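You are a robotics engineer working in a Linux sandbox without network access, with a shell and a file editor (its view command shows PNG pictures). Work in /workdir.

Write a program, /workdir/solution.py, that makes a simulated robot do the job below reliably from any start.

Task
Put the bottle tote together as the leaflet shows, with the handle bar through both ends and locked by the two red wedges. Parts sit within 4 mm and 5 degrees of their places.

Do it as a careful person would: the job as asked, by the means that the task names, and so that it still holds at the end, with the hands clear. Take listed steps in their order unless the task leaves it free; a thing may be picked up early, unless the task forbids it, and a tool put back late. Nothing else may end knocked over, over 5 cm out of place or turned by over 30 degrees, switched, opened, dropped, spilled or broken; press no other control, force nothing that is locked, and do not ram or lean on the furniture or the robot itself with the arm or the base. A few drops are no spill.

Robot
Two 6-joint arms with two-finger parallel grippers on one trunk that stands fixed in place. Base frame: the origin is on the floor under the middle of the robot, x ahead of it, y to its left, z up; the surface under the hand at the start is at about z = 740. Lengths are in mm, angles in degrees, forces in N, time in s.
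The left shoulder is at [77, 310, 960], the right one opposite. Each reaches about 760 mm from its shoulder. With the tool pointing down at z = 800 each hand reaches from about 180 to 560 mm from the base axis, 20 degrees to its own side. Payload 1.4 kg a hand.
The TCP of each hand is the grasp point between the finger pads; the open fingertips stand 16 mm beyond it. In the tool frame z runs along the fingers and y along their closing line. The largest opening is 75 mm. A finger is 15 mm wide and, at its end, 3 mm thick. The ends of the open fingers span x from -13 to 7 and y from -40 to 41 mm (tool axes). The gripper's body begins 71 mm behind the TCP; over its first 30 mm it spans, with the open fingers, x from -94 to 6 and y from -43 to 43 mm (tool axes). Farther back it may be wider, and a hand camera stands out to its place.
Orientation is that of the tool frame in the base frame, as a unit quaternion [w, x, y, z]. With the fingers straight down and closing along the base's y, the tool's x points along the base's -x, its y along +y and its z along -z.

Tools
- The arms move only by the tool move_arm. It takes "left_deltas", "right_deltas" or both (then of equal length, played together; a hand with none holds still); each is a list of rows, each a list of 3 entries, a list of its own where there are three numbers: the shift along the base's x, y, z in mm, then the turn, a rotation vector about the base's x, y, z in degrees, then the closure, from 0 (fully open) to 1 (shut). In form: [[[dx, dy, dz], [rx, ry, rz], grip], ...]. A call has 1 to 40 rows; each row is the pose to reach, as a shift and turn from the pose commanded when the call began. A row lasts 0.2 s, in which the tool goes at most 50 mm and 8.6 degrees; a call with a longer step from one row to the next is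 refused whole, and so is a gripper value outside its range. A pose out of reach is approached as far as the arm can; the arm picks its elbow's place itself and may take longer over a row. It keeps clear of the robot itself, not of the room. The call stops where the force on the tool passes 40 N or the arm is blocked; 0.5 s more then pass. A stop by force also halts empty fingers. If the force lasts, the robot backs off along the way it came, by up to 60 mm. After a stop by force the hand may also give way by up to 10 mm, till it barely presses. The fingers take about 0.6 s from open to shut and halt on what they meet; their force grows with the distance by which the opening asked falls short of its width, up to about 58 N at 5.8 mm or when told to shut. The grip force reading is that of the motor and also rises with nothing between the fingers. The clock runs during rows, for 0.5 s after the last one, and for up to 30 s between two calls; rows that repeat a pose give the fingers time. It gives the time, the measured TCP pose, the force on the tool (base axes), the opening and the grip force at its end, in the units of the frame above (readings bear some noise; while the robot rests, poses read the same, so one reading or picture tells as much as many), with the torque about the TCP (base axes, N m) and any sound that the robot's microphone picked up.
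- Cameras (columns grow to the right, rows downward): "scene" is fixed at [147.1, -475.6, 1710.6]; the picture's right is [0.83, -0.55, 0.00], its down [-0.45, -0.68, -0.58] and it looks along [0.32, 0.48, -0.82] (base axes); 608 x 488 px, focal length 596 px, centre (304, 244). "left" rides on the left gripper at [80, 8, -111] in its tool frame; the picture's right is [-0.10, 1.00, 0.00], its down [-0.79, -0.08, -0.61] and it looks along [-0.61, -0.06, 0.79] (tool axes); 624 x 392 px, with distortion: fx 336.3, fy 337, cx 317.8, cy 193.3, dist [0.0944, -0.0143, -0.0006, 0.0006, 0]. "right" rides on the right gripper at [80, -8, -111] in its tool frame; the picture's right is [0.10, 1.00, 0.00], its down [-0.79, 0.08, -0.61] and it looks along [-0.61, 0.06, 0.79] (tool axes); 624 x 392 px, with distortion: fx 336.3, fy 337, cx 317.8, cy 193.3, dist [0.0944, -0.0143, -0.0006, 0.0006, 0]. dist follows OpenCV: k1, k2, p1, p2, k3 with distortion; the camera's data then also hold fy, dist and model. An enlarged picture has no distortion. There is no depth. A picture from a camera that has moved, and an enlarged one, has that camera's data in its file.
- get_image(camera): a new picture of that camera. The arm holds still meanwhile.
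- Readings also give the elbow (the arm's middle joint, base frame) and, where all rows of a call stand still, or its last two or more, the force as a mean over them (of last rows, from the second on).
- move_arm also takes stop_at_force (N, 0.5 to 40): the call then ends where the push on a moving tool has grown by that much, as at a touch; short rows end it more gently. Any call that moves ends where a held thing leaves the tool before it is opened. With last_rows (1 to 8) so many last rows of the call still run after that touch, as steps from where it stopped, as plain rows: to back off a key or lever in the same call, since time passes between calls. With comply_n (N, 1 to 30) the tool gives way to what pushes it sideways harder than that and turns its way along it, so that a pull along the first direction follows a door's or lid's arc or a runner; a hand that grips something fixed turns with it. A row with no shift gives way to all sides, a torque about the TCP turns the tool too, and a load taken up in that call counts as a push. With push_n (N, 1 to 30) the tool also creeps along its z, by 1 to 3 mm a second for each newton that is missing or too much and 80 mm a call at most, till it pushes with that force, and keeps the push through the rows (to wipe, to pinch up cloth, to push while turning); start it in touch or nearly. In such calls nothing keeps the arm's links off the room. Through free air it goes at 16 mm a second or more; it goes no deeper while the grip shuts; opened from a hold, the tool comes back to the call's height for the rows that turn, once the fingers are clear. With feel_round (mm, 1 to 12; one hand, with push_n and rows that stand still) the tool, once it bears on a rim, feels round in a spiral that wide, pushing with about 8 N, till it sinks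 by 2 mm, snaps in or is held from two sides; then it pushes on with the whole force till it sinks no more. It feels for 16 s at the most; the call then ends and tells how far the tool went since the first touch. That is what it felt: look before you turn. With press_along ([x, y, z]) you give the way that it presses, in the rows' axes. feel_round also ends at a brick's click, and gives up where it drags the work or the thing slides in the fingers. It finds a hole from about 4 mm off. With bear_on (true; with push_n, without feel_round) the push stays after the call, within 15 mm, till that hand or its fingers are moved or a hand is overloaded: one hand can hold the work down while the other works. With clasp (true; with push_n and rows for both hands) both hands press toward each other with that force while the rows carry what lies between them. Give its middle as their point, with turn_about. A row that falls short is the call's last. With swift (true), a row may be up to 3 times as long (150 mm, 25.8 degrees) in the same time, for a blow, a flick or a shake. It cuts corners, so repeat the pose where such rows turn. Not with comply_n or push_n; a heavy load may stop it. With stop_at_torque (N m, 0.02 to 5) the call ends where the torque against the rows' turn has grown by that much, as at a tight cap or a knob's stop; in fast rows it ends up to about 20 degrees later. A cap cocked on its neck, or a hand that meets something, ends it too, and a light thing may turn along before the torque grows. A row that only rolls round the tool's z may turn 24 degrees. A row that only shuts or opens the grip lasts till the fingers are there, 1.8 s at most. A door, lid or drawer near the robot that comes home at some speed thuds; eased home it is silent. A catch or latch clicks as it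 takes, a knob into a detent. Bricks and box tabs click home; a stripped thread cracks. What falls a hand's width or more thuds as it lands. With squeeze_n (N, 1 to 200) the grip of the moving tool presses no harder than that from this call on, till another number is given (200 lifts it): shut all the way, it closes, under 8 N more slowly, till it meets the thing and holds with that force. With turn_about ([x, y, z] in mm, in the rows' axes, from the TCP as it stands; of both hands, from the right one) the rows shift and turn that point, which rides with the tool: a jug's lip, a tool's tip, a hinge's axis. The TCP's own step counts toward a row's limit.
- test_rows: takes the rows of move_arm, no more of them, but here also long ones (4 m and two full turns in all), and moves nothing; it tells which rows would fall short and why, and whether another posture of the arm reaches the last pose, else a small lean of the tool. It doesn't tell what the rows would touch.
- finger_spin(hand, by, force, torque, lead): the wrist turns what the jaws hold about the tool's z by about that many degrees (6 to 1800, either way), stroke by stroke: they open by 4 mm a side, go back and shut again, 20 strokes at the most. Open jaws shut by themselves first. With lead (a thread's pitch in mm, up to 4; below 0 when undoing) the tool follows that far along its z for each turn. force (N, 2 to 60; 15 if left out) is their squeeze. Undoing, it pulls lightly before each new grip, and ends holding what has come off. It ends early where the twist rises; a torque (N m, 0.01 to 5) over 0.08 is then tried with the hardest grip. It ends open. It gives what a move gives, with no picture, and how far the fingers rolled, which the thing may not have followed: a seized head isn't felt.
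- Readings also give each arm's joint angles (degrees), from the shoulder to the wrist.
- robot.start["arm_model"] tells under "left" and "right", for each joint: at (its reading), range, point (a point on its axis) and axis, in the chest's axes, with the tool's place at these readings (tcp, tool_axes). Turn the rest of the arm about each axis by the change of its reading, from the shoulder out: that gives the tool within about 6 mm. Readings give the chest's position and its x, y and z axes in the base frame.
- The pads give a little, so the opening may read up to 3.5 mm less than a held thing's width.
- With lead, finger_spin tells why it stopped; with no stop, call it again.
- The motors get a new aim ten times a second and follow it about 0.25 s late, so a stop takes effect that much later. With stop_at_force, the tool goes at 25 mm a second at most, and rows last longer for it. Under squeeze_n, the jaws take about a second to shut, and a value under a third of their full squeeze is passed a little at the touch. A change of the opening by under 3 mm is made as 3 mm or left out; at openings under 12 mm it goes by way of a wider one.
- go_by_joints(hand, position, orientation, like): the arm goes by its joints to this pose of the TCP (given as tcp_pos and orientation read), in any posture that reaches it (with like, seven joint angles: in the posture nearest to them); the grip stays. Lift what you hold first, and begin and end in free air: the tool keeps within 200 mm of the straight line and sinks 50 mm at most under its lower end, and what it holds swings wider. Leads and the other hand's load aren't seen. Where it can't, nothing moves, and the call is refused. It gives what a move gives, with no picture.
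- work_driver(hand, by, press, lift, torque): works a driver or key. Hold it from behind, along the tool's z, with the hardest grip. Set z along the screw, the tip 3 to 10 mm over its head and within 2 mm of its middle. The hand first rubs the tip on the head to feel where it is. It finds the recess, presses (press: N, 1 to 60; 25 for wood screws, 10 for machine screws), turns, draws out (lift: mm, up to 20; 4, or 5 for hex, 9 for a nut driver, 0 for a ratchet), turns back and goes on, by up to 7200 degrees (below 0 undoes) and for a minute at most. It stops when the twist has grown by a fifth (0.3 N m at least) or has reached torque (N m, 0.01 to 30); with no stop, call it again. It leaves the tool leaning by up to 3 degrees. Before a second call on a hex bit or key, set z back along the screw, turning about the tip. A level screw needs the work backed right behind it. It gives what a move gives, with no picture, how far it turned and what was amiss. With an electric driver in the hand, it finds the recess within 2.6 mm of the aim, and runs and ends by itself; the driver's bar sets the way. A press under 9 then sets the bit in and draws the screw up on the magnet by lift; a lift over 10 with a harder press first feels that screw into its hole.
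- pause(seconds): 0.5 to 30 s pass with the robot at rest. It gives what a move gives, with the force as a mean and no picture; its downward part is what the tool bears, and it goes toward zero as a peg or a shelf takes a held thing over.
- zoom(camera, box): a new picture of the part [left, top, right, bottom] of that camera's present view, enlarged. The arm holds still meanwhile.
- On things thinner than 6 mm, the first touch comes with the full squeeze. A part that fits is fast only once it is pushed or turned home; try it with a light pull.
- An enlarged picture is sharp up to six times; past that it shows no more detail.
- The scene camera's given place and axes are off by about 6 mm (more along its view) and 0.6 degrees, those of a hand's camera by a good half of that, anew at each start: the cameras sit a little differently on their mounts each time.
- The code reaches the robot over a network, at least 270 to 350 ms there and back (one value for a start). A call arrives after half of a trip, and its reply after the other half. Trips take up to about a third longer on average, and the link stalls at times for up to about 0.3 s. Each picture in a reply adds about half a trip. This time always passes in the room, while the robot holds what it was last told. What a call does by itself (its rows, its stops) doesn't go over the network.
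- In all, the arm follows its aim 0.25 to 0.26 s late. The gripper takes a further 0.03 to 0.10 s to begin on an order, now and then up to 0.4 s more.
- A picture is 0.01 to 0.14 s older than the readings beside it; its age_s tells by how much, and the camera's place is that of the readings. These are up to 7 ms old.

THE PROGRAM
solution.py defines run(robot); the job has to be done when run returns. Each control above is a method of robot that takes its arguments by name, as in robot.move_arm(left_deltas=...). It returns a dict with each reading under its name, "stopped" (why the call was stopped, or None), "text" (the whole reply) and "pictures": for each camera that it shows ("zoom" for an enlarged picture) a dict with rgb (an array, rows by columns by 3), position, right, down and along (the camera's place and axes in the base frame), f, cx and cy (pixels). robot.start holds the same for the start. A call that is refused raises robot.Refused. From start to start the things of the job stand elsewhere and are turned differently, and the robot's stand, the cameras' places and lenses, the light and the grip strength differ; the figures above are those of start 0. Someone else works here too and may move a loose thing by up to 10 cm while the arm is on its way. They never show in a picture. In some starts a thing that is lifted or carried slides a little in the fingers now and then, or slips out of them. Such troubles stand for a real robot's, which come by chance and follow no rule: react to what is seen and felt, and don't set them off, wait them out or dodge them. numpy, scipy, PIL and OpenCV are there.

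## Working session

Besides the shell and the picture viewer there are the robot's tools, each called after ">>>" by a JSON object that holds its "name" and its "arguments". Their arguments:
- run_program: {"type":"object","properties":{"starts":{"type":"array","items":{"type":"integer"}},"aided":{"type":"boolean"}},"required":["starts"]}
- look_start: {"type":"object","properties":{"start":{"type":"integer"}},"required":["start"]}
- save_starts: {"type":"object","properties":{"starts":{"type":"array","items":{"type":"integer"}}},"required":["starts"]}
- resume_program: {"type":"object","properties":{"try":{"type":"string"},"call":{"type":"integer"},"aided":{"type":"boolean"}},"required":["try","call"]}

Start 0 reads:
clock: 0.0
left_tcp_pos: [270.2, 456.3, 997.4]
left_orientation: [0.0, -0.001, 1.0, 0.007]
left_force: [0.3, -0.1, 0.6]
left_torque: [0.01, 0.0, -0.02]
left_opening: 74.9
left_grasp_force: 0.1
left_joint angles: [-31.2, 5.4, 0.0, 95.0, 79.2, 90.7, -31.1]
left_elbow: [98.1, 322.9, 1222.9]
right_tcp_pos: [255.0, -473.5, 1012.7]
right_orientation: [0.0, 0.0, 1.0, -0.008]
right_force: [-0.3, -0.3, -0.3]
right_torque: [-0.01, -0.02, -0.02]
right_opening: 74.9
right_grasp_force: 0.0
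right_joint angles: [-35.6, 4.9, 0.0, 92.0, 82.5, 90.7, -35.6]
right_elbow: [95.1, -325.0, 1223.1]
chest position: [-0.1, -0.1, 960.1]
chest axes: [[1.0, 0.0, 0.0], [0.0, 1.0, 0.0], [0.0, 0.0, 1.0]]
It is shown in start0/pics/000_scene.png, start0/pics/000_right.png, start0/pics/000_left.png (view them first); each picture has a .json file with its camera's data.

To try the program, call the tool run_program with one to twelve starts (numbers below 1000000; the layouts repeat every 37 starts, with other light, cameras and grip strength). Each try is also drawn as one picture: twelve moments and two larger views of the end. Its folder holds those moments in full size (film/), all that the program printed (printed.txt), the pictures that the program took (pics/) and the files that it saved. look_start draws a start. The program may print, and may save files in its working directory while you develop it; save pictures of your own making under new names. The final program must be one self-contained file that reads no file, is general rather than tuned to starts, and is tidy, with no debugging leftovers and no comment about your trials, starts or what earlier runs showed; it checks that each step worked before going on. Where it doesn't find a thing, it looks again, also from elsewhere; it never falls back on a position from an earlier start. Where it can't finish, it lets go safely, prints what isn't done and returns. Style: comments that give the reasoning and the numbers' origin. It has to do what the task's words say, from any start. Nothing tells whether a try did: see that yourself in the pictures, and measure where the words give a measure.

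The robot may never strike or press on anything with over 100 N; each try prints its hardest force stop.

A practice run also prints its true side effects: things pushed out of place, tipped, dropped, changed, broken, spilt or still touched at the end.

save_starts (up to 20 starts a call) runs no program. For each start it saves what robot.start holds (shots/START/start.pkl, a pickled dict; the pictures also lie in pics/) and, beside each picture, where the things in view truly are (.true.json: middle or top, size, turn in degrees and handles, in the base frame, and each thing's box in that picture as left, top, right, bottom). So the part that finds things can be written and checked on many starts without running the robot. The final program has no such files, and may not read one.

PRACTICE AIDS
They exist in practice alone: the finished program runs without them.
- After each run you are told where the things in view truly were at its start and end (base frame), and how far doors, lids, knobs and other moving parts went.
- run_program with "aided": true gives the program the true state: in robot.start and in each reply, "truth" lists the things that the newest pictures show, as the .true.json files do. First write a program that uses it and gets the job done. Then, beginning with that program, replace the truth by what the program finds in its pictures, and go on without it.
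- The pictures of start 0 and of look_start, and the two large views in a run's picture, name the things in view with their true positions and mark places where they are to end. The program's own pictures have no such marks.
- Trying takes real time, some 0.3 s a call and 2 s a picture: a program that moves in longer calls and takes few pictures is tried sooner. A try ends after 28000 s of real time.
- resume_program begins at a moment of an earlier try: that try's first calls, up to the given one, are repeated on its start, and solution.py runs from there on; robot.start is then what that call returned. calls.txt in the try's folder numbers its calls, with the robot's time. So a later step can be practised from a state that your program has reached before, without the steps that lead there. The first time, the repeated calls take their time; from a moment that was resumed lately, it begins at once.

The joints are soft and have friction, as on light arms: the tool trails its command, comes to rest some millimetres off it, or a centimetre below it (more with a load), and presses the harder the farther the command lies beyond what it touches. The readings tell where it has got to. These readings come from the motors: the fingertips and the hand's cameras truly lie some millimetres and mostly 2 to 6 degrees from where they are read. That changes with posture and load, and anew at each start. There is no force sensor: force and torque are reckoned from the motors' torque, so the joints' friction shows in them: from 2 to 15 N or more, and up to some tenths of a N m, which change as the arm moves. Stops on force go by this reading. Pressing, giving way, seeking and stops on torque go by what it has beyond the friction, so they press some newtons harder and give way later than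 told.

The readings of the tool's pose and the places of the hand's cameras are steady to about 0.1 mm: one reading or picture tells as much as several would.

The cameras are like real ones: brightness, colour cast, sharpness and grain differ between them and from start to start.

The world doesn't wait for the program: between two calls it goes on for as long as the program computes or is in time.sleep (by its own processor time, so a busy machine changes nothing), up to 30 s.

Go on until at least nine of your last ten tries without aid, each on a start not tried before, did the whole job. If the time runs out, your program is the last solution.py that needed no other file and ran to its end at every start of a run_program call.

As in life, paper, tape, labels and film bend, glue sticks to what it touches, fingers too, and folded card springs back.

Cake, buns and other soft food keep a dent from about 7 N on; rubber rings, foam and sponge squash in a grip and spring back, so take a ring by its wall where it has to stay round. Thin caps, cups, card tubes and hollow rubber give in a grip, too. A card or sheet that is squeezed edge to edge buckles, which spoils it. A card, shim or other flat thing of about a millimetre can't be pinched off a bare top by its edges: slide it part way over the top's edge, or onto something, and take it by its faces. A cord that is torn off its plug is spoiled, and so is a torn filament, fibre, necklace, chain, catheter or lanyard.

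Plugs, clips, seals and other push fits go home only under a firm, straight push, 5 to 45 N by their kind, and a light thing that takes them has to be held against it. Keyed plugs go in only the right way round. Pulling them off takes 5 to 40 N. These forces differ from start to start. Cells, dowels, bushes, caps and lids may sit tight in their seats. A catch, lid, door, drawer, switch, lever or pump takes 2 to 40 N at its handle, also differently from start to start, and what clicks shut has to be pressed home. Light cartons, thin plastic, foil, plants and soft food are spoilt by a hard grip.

```bash
cd /workdir; ls -laR . | head -50; cat start0/pics/*.json; nproc; free -g; python3 -c "import cv2, scipy, numpy; print(cv2.__version__, scipy.__version__, numpy.__version__)"
```

```text
.:
total 16
drwxr-xr-x  4 agent agent 4096 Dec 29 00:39 .
drwxr-xr-x 22 root  root  4096 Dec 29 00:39 ..
drwxr-xr-x  2 agent agent 4096 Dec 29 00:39 pics
drwxr-xr-x  3 agent agent 4096 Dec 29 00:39 start0

./pics:
total 8
drwxr-xr-x 2 agent agent 4096 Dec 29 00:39 .
drwxr-xr-x 4 agent agent 4096 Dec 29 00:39 ..

./start0:
total 12
drwxr-xr-x 3 agent agent 4096 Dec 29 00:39 .
drwxr-xr-x 4 agent agent 4096 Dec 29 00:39 ..
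drwxr-xr-x 2 agent agent 4096 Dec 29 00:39 pics

./start0/pics:
total 1248
drwxr-xr-x 2 agent agent   4096 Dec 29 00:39 .
drwxr-xr-x 3 agent agent   4096 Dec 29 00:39 ..
-rw-r--r-- 1 agent agent    275 Jan  1  1970 000_left.json
-rw-r--r-- 1 agent agent 357888 Jan  1  1970 000_left.png
-rw-r--r-- 1 agent agent    277 Jan  1  1970 000_right.json
-rw-r--r-- 1 agent agent 353720 Jan  1  1970 000_right.png
-rw-r--r-- 1 agent agent    197 Jan  1  1970 000_scene.json
-rw-r--r-- 1 agent agent 537527 Jan  1  1970 000_scene.png
{"position": [188.7, 461.9, 1107.6], "right": [0.0974, 0.9951, 0.0131], "down": [0.787, -0.0851, 0.6111], "along": [0.6093, -0.0492, -0.7914], "f": 336.3, "cx": 317.8, "cy": 193.3, "fy": 337.0, "dist": [0.0944, -0.0143, -0.0006, 0.0006, 0], "model": "radial", "age_s": 0.018}{"position": [173.9, -480.3, 1124.9], "right": [-0.0961, 0.9953, -0.0164], "down": [0.7871, 0.0861, 0.6108], "along": [0.6093, 0.0458, -0.7916], "f": 336.3, "cx": 317.8, "cy": 193.3, "fy": 337.0, "dist": [0.0944, -0.0143, -0.0006, 0.0006, 0], "model": "radial", "age_s": 0.023}{"position": [147.1, -475.6, 1710.6], "right": [0.8332, -0.5529, 0.0], "down": [-0.4511, -0.6798, -0.5782], "along": [0.3197, 0.4818, -0.8159], "f": 596.0, "cx": 304.0, "cy": 244.0, "age_s": 0.019}2
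               total        used        free      shared  buff/cache   available
Mem:               3           0           3           0           0           3
Swap:              0           0           0
4.12.0 1.16.1 2.3.5
```

View /workdir/start0/pics/000_scene.png

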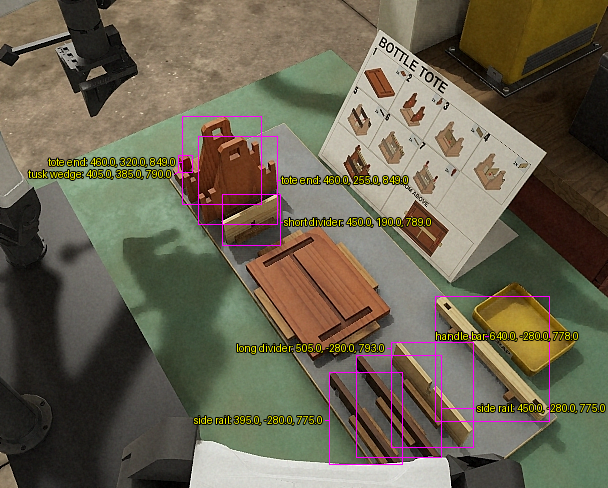

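View /workdir/start0/pics/000_right.png

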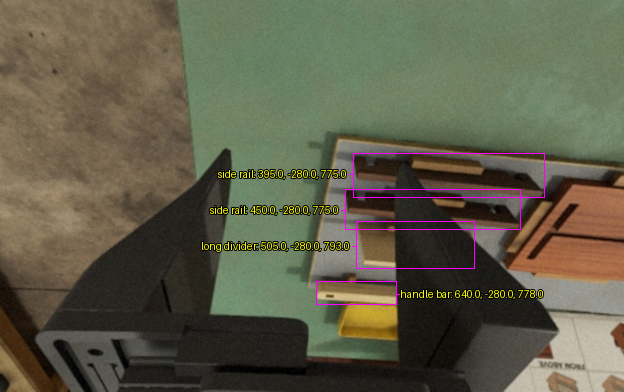

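View /workdir/start0/pics/000_left.png

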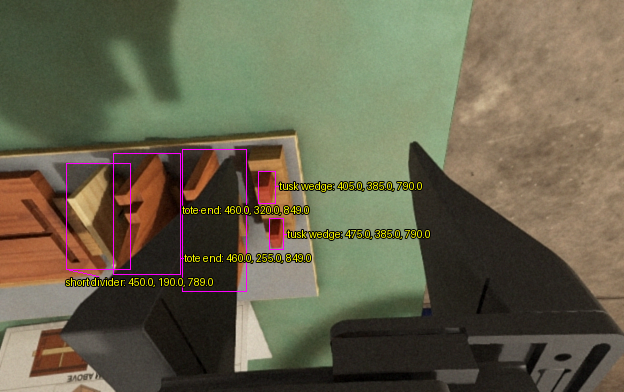

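>>> {"name": "save_starts", "arguments": {"starts": [0,1,2,3,4,5,6,7,8,9,10,11,12,13,14,15,16,17,18,19]}}

```text
shots/0: start.pkl, pics/000_scene.true.json, pics/000_right.true.json, pics/000_left.true.json
shots/1: start.pkl, pics/000_scene.true.json, pics/000_right.true.json, pics/000_left.true.json
shots/2: start.pkl, pics/000_scene.true.json, pics/000_right.true.json, pics/000_left.true.json
shots/3: start.pkl, pics/000_scene.true.json, pics/000_right.true.json, pics/000_left.true.json
shots/4: start.pkl, pics/000_scene.true.json, pics/000_right.true.json, pics/000_left.true.json
shots/5: start.pkl, pics/000_scene.true.json, pics/000_right.true.json, pics/000_left.true.json
shots/6: start.pkl, pics/000_scene.true.json, pics/000_right.true.json, pics/000_left.true.json
shots/7: start.pkl, pics/000_scene.true.json, pics/000_right.true.json, pics/000_left.true.json
shots/8: start.pkl, pics/000_scene.true.json, pics/000_right.true.json, pics/000_left.true.json
shots/9: start.pkl, pics/000_scene.true.json, pics/000_right.true.json, pics/000_left.true.json
shots/10: start.pkl, pics/000_scene.true.json, pics/000_right.true.json, pics/000_left.true.json
shots/11: start.pkl, pics/000_scene.true.json, pics/000_right.true.json, pics/000_left.true.json
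shots/12: start.pkl, pics/000_scene.true.json, pics/000_right.true.json, pics/000_left.true.json
shots/13: start.pkl, pics/000_scene.true.json, pics/000_right.true.json, pics/000_left.true.json
shots/14: start.pkl, pics/000_scene.true.json, pics/000_right.true.json, pics/000_left.true.json
shots/15: start.pkl, pics/000_scene.true.json, pics/000_right.true.json, pics/000_left.true.json
shots/16: start.pkl, pics/000_scene.true.json, pics/000_right.true.json, pics/000_left.true.json
shots/17: start.pkl, pics/000_scene.true.json, pics/000_right.true.json, pics/000_left.true.json
shots/18: start.pkl, pics/000_scene.true.json, pics/000_right.true.json, pics/000_left.true.json
shots/19: start.pkl, pics/000_scene.true.json, pics/000_right.true.json, pics/000_left.true.json
```

```bash
cd /workdir; cat > solution.py <<'EOF'
import pickle
def run(robot):
    print({k:v for k,v in robot.start.items() if k not in ('pictures',)})
    for box in ([315,25,555,285],[340,30,450,130],[420,90,550,210],[330,90,450,190],[380,150,480,260],[160,105,300,255],[235,215,400,370],[320,290,560,480]):
        r=robot.zoom(camera='scene',box=box)
        print(r['text'])
EOF
```

```text
(no output)
```

>>> {"name": "run_program", "arguments": {"starts": [0], "aided": true}}

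```text
start 0: the program ran to its end; ended at 4 s after 8 calls; force stops 0; side effects: none; picture: runs/002_start0/film.png
truly, at the start (base frame, mm): tote end middle [460.0, 320.0, 849.0], turned 0.0 degrees; tote end middle [460.0, 255.0, 849.0], turned 0.0 degrees; long divider middle [505.0, -280.0, 793.0], turned -90.0 degrees; short divider middle [450.0, 190.0, 789.0], turned 0.0 degrees; side rail middle [395.0, -280.0, 775.0], turned -90.0 degrees; side rail middle [450.0, -280.0, 775.0], turned -90.0 degrees; handle bar middle [640.0, -280.0, 778.0], turned -90.0 degrees; tusk wedge middle [405.0, 385.0, 790.0], turned 0.0 degrees; tusk wedge middle [475.0, 385.0, 790.0], turned 0.0 degrees
truly, at the end (base frame, mm): tote end middle [460.0, 320.0, 849.0], turned 0.0 degrees; tote end middle [460.0, 255.0, 849.0], turned 0.0 degrees; long divider middle [505.0, -280.0, 793.0], turned -90.0 degrees; short divider middle [450.0, 190.0, 789.0], turned 0.0 degrees; side rail middle [395.0, -280.0, 775.0], turned -90.0 degrees; side rail middle [450.0, -280.0, 775.0], turned -90.0 degrees; handle bar middle [640.0, -280.0, 778.0], turned -90.0 degrees; tusk wedge middle [405.0, 385.0, 790.0], turned 0.0 degrees; tusk wedge middle [475.0, 385.0, 790.0], turned 0.0 degrees
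.0, 823.0]}, {'name': 'side rail', 'centre': [395.0, -280.0, 775.0], 'size': [230.0, 10.0, 40.0], 'yaw': -90.0, 'tilt': 0, 'foot_top_z': [755.0, 795.0]}, {'name': 'side rail', 'centre': [450.0, -280.0, 775.0], 'size': [230.0, 10.0, 40.0], 'yaw': -90.0, 'tilt': 0, 'foot_top_z': [755.0, 795.0]}, {'name': 'handle bar', 'centre': [640.0, -280.0, 778.0], 'size': [256.0, 20.0, 22.0], 'yaw': -90.0, 'tilt': 0, 'foot_top_z': [767.0, 789.0]}, {'name': 'tusk wedge', 'centre': [405.0, 385.0, 790.0], 'size': [22.0, 12.0, 64.0], 'yaw': 0.0, 'tilt': 0, 'foot_top_z': [758.0, 822.0]}, {'name': 'tusk wedge', 'centre': [475.0, 385.0, 790.0], 'size': [22.0, 12.0, 64.0], 'yaw': 0.0, 'tilt': 0, 'foot_top_z': [758.0, 822.0]}], 'arm_model': {'left': {'at': [-31.18, 5.42, 0.01, 94.98, 79.17, 90.68, -31.13], 'range': [[-148.0, 173.0], [-88.0, 118.0], [0.0, 0.0], [2.0, 175.0], [-88.0, 88.0], [2.0, 178.0], [-118.0, 118.0]], 'point': [[60.0, 300.0, -40.9], [77.1, 310.3, 0.0], [77.1, 310.3, 0.0], [98.4, 323.2, 262.8], [313.9, 453.6, 277.6], [348.1, 474.4, 203.9], [314.3, 454.4, 168.3]], 'axis': [[0.0, 0.0, -1.0], [-0.5178, 0.8555, 0.0], [0.0, 0.0, 0.0], [-0.5178, 0.8555, 0.0], [-0.5178, 0.8555, 0.0], [0.8555, 0.5178, 0.0074], [-0.0002, -0.014, 0.9999]], 'slides': [False, False, False, False, False, False, False], 'tcp': [270.4, 456.2, 37.3], 'tool_axes': [[-1.0, -0.001, -0.0002], [-0.001, 0.9999, 0.014], [0.0002, 0.014, -0.9999]]}, 'right': {'at': [-35.61, 4.94, 0.0, 92.0, 82.55, 90.72, -35.57], 'range': [[-148.0, 173.0], [-88.0, 118.0], [0.0, 0.0], [2.0, 175.0], [-88.0, 88.0], [2.0, 178.0], [-118.0, 118.0]], 'point': [[60.0, -300.0, -40.9], [76.3, -311.6, 0.0], [76.3, -311.6, 0.0], [94.8, -324.9, 263.0], [298.4, -470.7, 293.0], [331.0, -494.1, 219.3], [298.9, -471.6, 183.7]], 'axis': [[0.0, 0.0, 1.0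], [0.5822, 0.813, 0.0], [0.0, 0.0, 0.0], [0.5822, 0.813, 0.0], [0.5822, 0.813, 0.0], [-0.813, 0.5822, -0.0089], [-0.0002, -0.0154, -0.9999]], 'slides': [False, False, False, False, False, False, False], 'tcp': [254.9, -473.6, 52.7], 'tool_axes': [[-1.0, 0.0007, 0.0001], [0.0007, 0.9999, -0.0154], [-0.0002, -0.0154, -0.9999]]}}}
1.88 times; it has an f, cx and cy of its own
4.88 times; it has an f, cx and cy of its own
4.07 times; it has an f, cx and cy of its own
4.88 times; it has an f, cx and cy of its own
4.44 times; it has an f, cx and cy of its own
3.25 times; it has an f, cx and cy of its own
3.15 times; it has an f, cx and cy of its own
2.53 times; it has an f, cx and cy of its own
```

```bash
cd /workdir; ls -R runs | head -60; cat runs/002_start0/printed.txt | head -c 5000; echo; cat shots/0/pics/000_scene.true.json; cat runs/002_start0/calls.txt
```

```text
runs:
002_start0

runs/002_start0:
calls.txt
film
film.png
pics
printed.txt
solution.py

runs/002_start0/film:
00_0s.png
01_0s.png
02_0s.png
03_0s.png
04_0s.png
05_0s.png
06_4s.png
07_4s.png
08_4s.png
09_4s.png
10_4s.png
11_4s.png

runs/002_start0/pics:
000_left.json
000_left.png
000_right.json
000_right.png
000_scene.json
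000_scene.png
001_zoom.json
001_zoom.png
002_zoom.json
002_zoom.png
003_zoom.json
003_zoom.png
004_zoom.json
004_zoom.png
005_zoom.json
005_zoom.png
006_zoom.json
006_zoom.png
007_zoom.json
007_zoom.png
008_zoom.json
008_zoom.png
{'stopped': None, 'text': 'clock: 0.0\nleft_tcp_pos: [270.2, 456.3, 997.4]\nleft_orientation: [0.0, -0.001, 1.0, 0.007]\nleft_force: [0.3, -0.1, 0.6]\nleft_torque: [0.01, 0.0, -0.02]\nleft_opening: 74.9\nleft_grasp_force: 0.1\nleft_joint angles: [-31.2, 5.4, 0.0, 95.0, 79.2, 90.7, -31.1]\nleft_elbow: [98.1, 322.9, 1222.9]\nright_tcp_pos: [255.0, -473.5, 1012.7]\nright_orientation: [0.0, 0.0, 1.0, -0.008]\nright_force: [-0.3, -0.3, -0.3]\nright_torque: [-0.01, -0.02, -0.02]\nright_opening: 74.9\nright_grasp_force: 0.0\nright_joint angles: [-35.6, 4.9, 0.0, 92.0, 82.5, 90.7, -35.6]\nright_elbow: [95.1, -325.0, 1223.1]\nchest position: [-0.1, -0.1, 960.1]\nchest axes: [[1.0, 0.0, 0.0], [0.0, 1.0, 0.0], [0.0, 0.0, 1.0]]', 'clock': 0.0, 'left_tcp_pos': [270.2, 456.3, 997.4], 'left_orientation': [0.0, -0.001, 1.0, 0.007], 'left_force': [0.3, -0.1, 0.6], 'left_torque': [0.01, 0.0, -0.02], 'left_opening': 74.9, 'left_grasp_force': 0.1, 'left_joint angles': [-31.2, 5.4, 0.0, 95.0, 79.2, 90.7, -31.1], 'left_elbow': [98.1, 322.9, 1222.9], 'right_tcp_pos': [255.0, -473.5, 1012.7], 'right_orientation': [0.0, 0.0, 1.0, -0.008], 'right_force': [-0.3, -0.3, -0.3], 'right_torque': [-0.01, -0.02, -0.02], 'right_opening': 74.9, 'right_grasp_force': 0.0, 'right_joint angles': [-35.6, 4.9, 0.0, 92.0, 82.5, 90.7, -35.6], 'right_elbow': [95.1, -325.0, 1223.1], 'chest position': [-0.1, -0.1, 960.1], 'chest axes': [[1.0, 0.0, 0.0], [0.0, 1.0, 0.0], [0.0, 0.0, 1.0]], 'truth': [{'name': 'tote end', 'centre': [460.0, 320.0, 849.0], 'size': [170.0, 12.0, 187.0], 'yaw': 0.0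, 'tilt': 0, 'foot_top_z': [755.0, 942.0]}, {'name': 'tote end', 'centre': [460.0, 255.0, 849.0], 'size': [170.0, 12.0, 187.0], 'yaw': 0.0, 'tilt': 0, 'foot_top_z': [755.0, 942.0]}, {'name': 'long divider', 'centre': [505.0, -280.0, 793.0], 'size': [174.0, 8.0, 76.0], 'yaw': -90.0, 'tilt': 0, 'foot_top_z': [755.0, 831.0]}, {'name': 'short divider', 'centre': [450.0, 190.0, 789.0], 'size': [123.0, 8.0, 68.0], 'yaw': 0.0, 'tilt': 0, 'foot_top_z': [755.0, 823.0]}, {'name': 'side rail', 'centre': [395.0, -280.0, 775.0], 'size': [230.0, 10.0, 40.0], 'yaw': -90.0, 'tilt': 0, 'foot_top_z': [755.0, 795.0]}, {'name': 'side rail', 'centre': [450.0, -280.0, 775.0], 'size': [230.0, 10.0, 40.0], 'yaw': -90.0, 'tilt': 0, 'foot_top_z': [755.0, 795.0]}, {'name': 'handle bar', 'centre': [640.0, -280.0, 778.0], 'size': [256.0, 20.0, 22.0], 'yaw': -90.0, 'tilt': 0, 'foot_top_z': [767.0, 789.0]}, {'name': 'tusk wedge', 'centre': [405.0, 385.0, 790.0], 'size': [22.0, 12.0, 64.0], 'yaw': 0.0, 'tilt': 0, 'foot_top_z': [758.0, 822.0]}, {'name': 'tusk wedge', 'centre': [475.0, 385.0, 790.0], 'size': [22.0, 12.0, 64.0], 'yaw': 0.0, 'tilt': 0, 'foot_top_z': [758.0, 822.0]}], 'arm_model': {'left': {'at': [-31.18, 5.42, 0.01, 94.98, 79.17, 90.68, -31.13], 'range': [[-148.0, 173.0], [-88.0, 118.0], [0.0, 0.0], [2.0, 175.0], [-88.0, 88.0], [2.0, 178.0], [-118.0, 118.0]], 'point': [[60.0, 300.0, -40.9], [77.1, 310.3, 0.0], [77.1, 310.3, 0.0], [98.4, 323.2, 262.8], [313.9, 453.6, 277.6], [348.1, 474.4, 203.9], [314.3, 454.4, 168.3]], 'axis': [[0.0, 0.0, -1.0], [-0.5178, 0.8555, 0.0], [0.0, 0.0, 0.0], [-0.5178, 0.8555, 0.0], [-0.5178, 0.8555, 0.0], [0.8555, 0.5178, 0.0074], [-0.0002, -0.014, 0.9999]], 'slides': [False, False, False, False, False, False, False], 'tcp': [270.4, 456.2, 37.3], 'tool_axes': [[-1.0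, -0.001, -0.0002], [-0.001, 0.9999, 0.014], [0.0002, 0.014, -0.9999]]}, 'right': {'at': [-35.61, 4.94, 0.0, 92.0, 82.55, 90.72, -35.57], 'range': [[-148.0, 173.0], [-88.0, 118.0], [0.0, 0.0], [2.0, 175.0], [-88.0, 88.0], [2.0, 178.0], [-118.0, 118.0]], 'point': [[60.0, -300.0, -40.9], [76.3, -311.6, 0.0], [76.3, -311.6, 0.0], [94.8, -324.9, 263.0], [298.4, -470.7, 293.0], [331.0, -494.1, 219.3], [298.9, -471.6, 183.7]], 'axis': [[0.0, 0.0, 1.0], [0.5822, 0.813, 0.0], [0.0, 0.0, 0.0], [0.5822, 0.813, 0.0], [0.5822, 0.813, 0.0], [-0.813, 0.5822, -0.0089], [-0.0002, -0.0154, -0.9999]], 'slides': [False, False, False, False, False, False, False], 'tcp': [254.9, -473.6, 52.7], 'tool_axes': [[-1.0, 0.0007, 0.0001], [0.0007, 0.9999, -0.0154], [-0.0002, -0.0154, -0.9999]]}}}
1.88 times; it has an f, cx and cy of its own
4.88 times; it has an f, cx and cy of its own
4.07 times; it has an f, cx and cy of its own
4.88 times; it has an f, cx and cy of its own
4.44 times; it has an f, cx and cy of its own
3.25 times; it has an f, cx and cy of its own
3.15 times; it has an f, cx and cy of its own
2.53 times; it has an f, cx and cy of its own

{"time_s": 0.0, "things": [{"name": "tote end", "centre": [460.0, 320.0, 849.0], "size": [170.0, 12.0, 187.0], "yaw": 0.0, "tilt": 0, "foot_top_z": [755.0, 942.0], "box": [182, 116, 261, 204]}, {"name": "tote end", "centre": [460.0, 255.0, 849.0], "size": [170.0, 12.0, 187.0], "yaw": 0.0, "tilt": 0, "foot_top_z": [755.0, 942.0], "box": [198, 136, 277, 224]}, {"name": "long divider", "centre": [505.0, -280.0, 793.0], "size": [174.0, 8.0, 76.0], "yaw": -90.0, "tilt": 0, "foot_top_z": [755.0, 831.0], "box": [391, 342, 473, 447]}, {"name": "short divider", "centre": [450.0, 190.0, 789.0], "size": [123.0, 8.0, 68.0], "yaw": 0.0, "tilt": 0, "foot_top_z":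 [755.0, 823.0], "box": [222, 194, 280, 245]}, {"name": "side rail", "centre": [395.0, -280.0, 775.0], "size": [230.0, 10.0, 40.0], "yaw": -90.0, "tilt": 0, "foot_top_z": [755.0, 795.0], "box": [329, 372, 402, 464]}, {"name": "side rail", "centre": [450.0, -280.0, 775.0], "size": [230.0, 10.0, 40.0], "yaw": -90.0, "tilt": 0, "foot_top_z": [755.0, 795.0], "box": [356, 355, 441, 457]}, {"name": "handle bar", "centre": [640.0, -280.0, 778.0], "size": [256.0, 20.0, 22.0], "yaw": -90.0, "tilt": 0, "foot_top_z": [767.0, 789.0], "box": [435, 296, 549, 421]}, {"name": "tusk wedge", "centre": [405.0, 385.0, 790.0], "size": [22.0, 12.0, 64.0], "yaw": 0.0, "tilt": 0, "foot_top_z": [758.0, 822.0], "box": [178, 155, 192, 172]}, {"name": "tusk wedge", "centre": [475.0, 385.0, 790.0], "size": [22.0, 12.0, 64.0], "yaw": 0.0, "tilt": 0, "foot_top_z": [758.0, 822.0]}]}1 0.2 s zoom
2 0.7 s zoom
3 1.1 s zoom
4 1.6 s zoom
5 2.1 s zoom
6 2.6 s zoom
7 3.1 s zoom
8 3.6 s zoom
```

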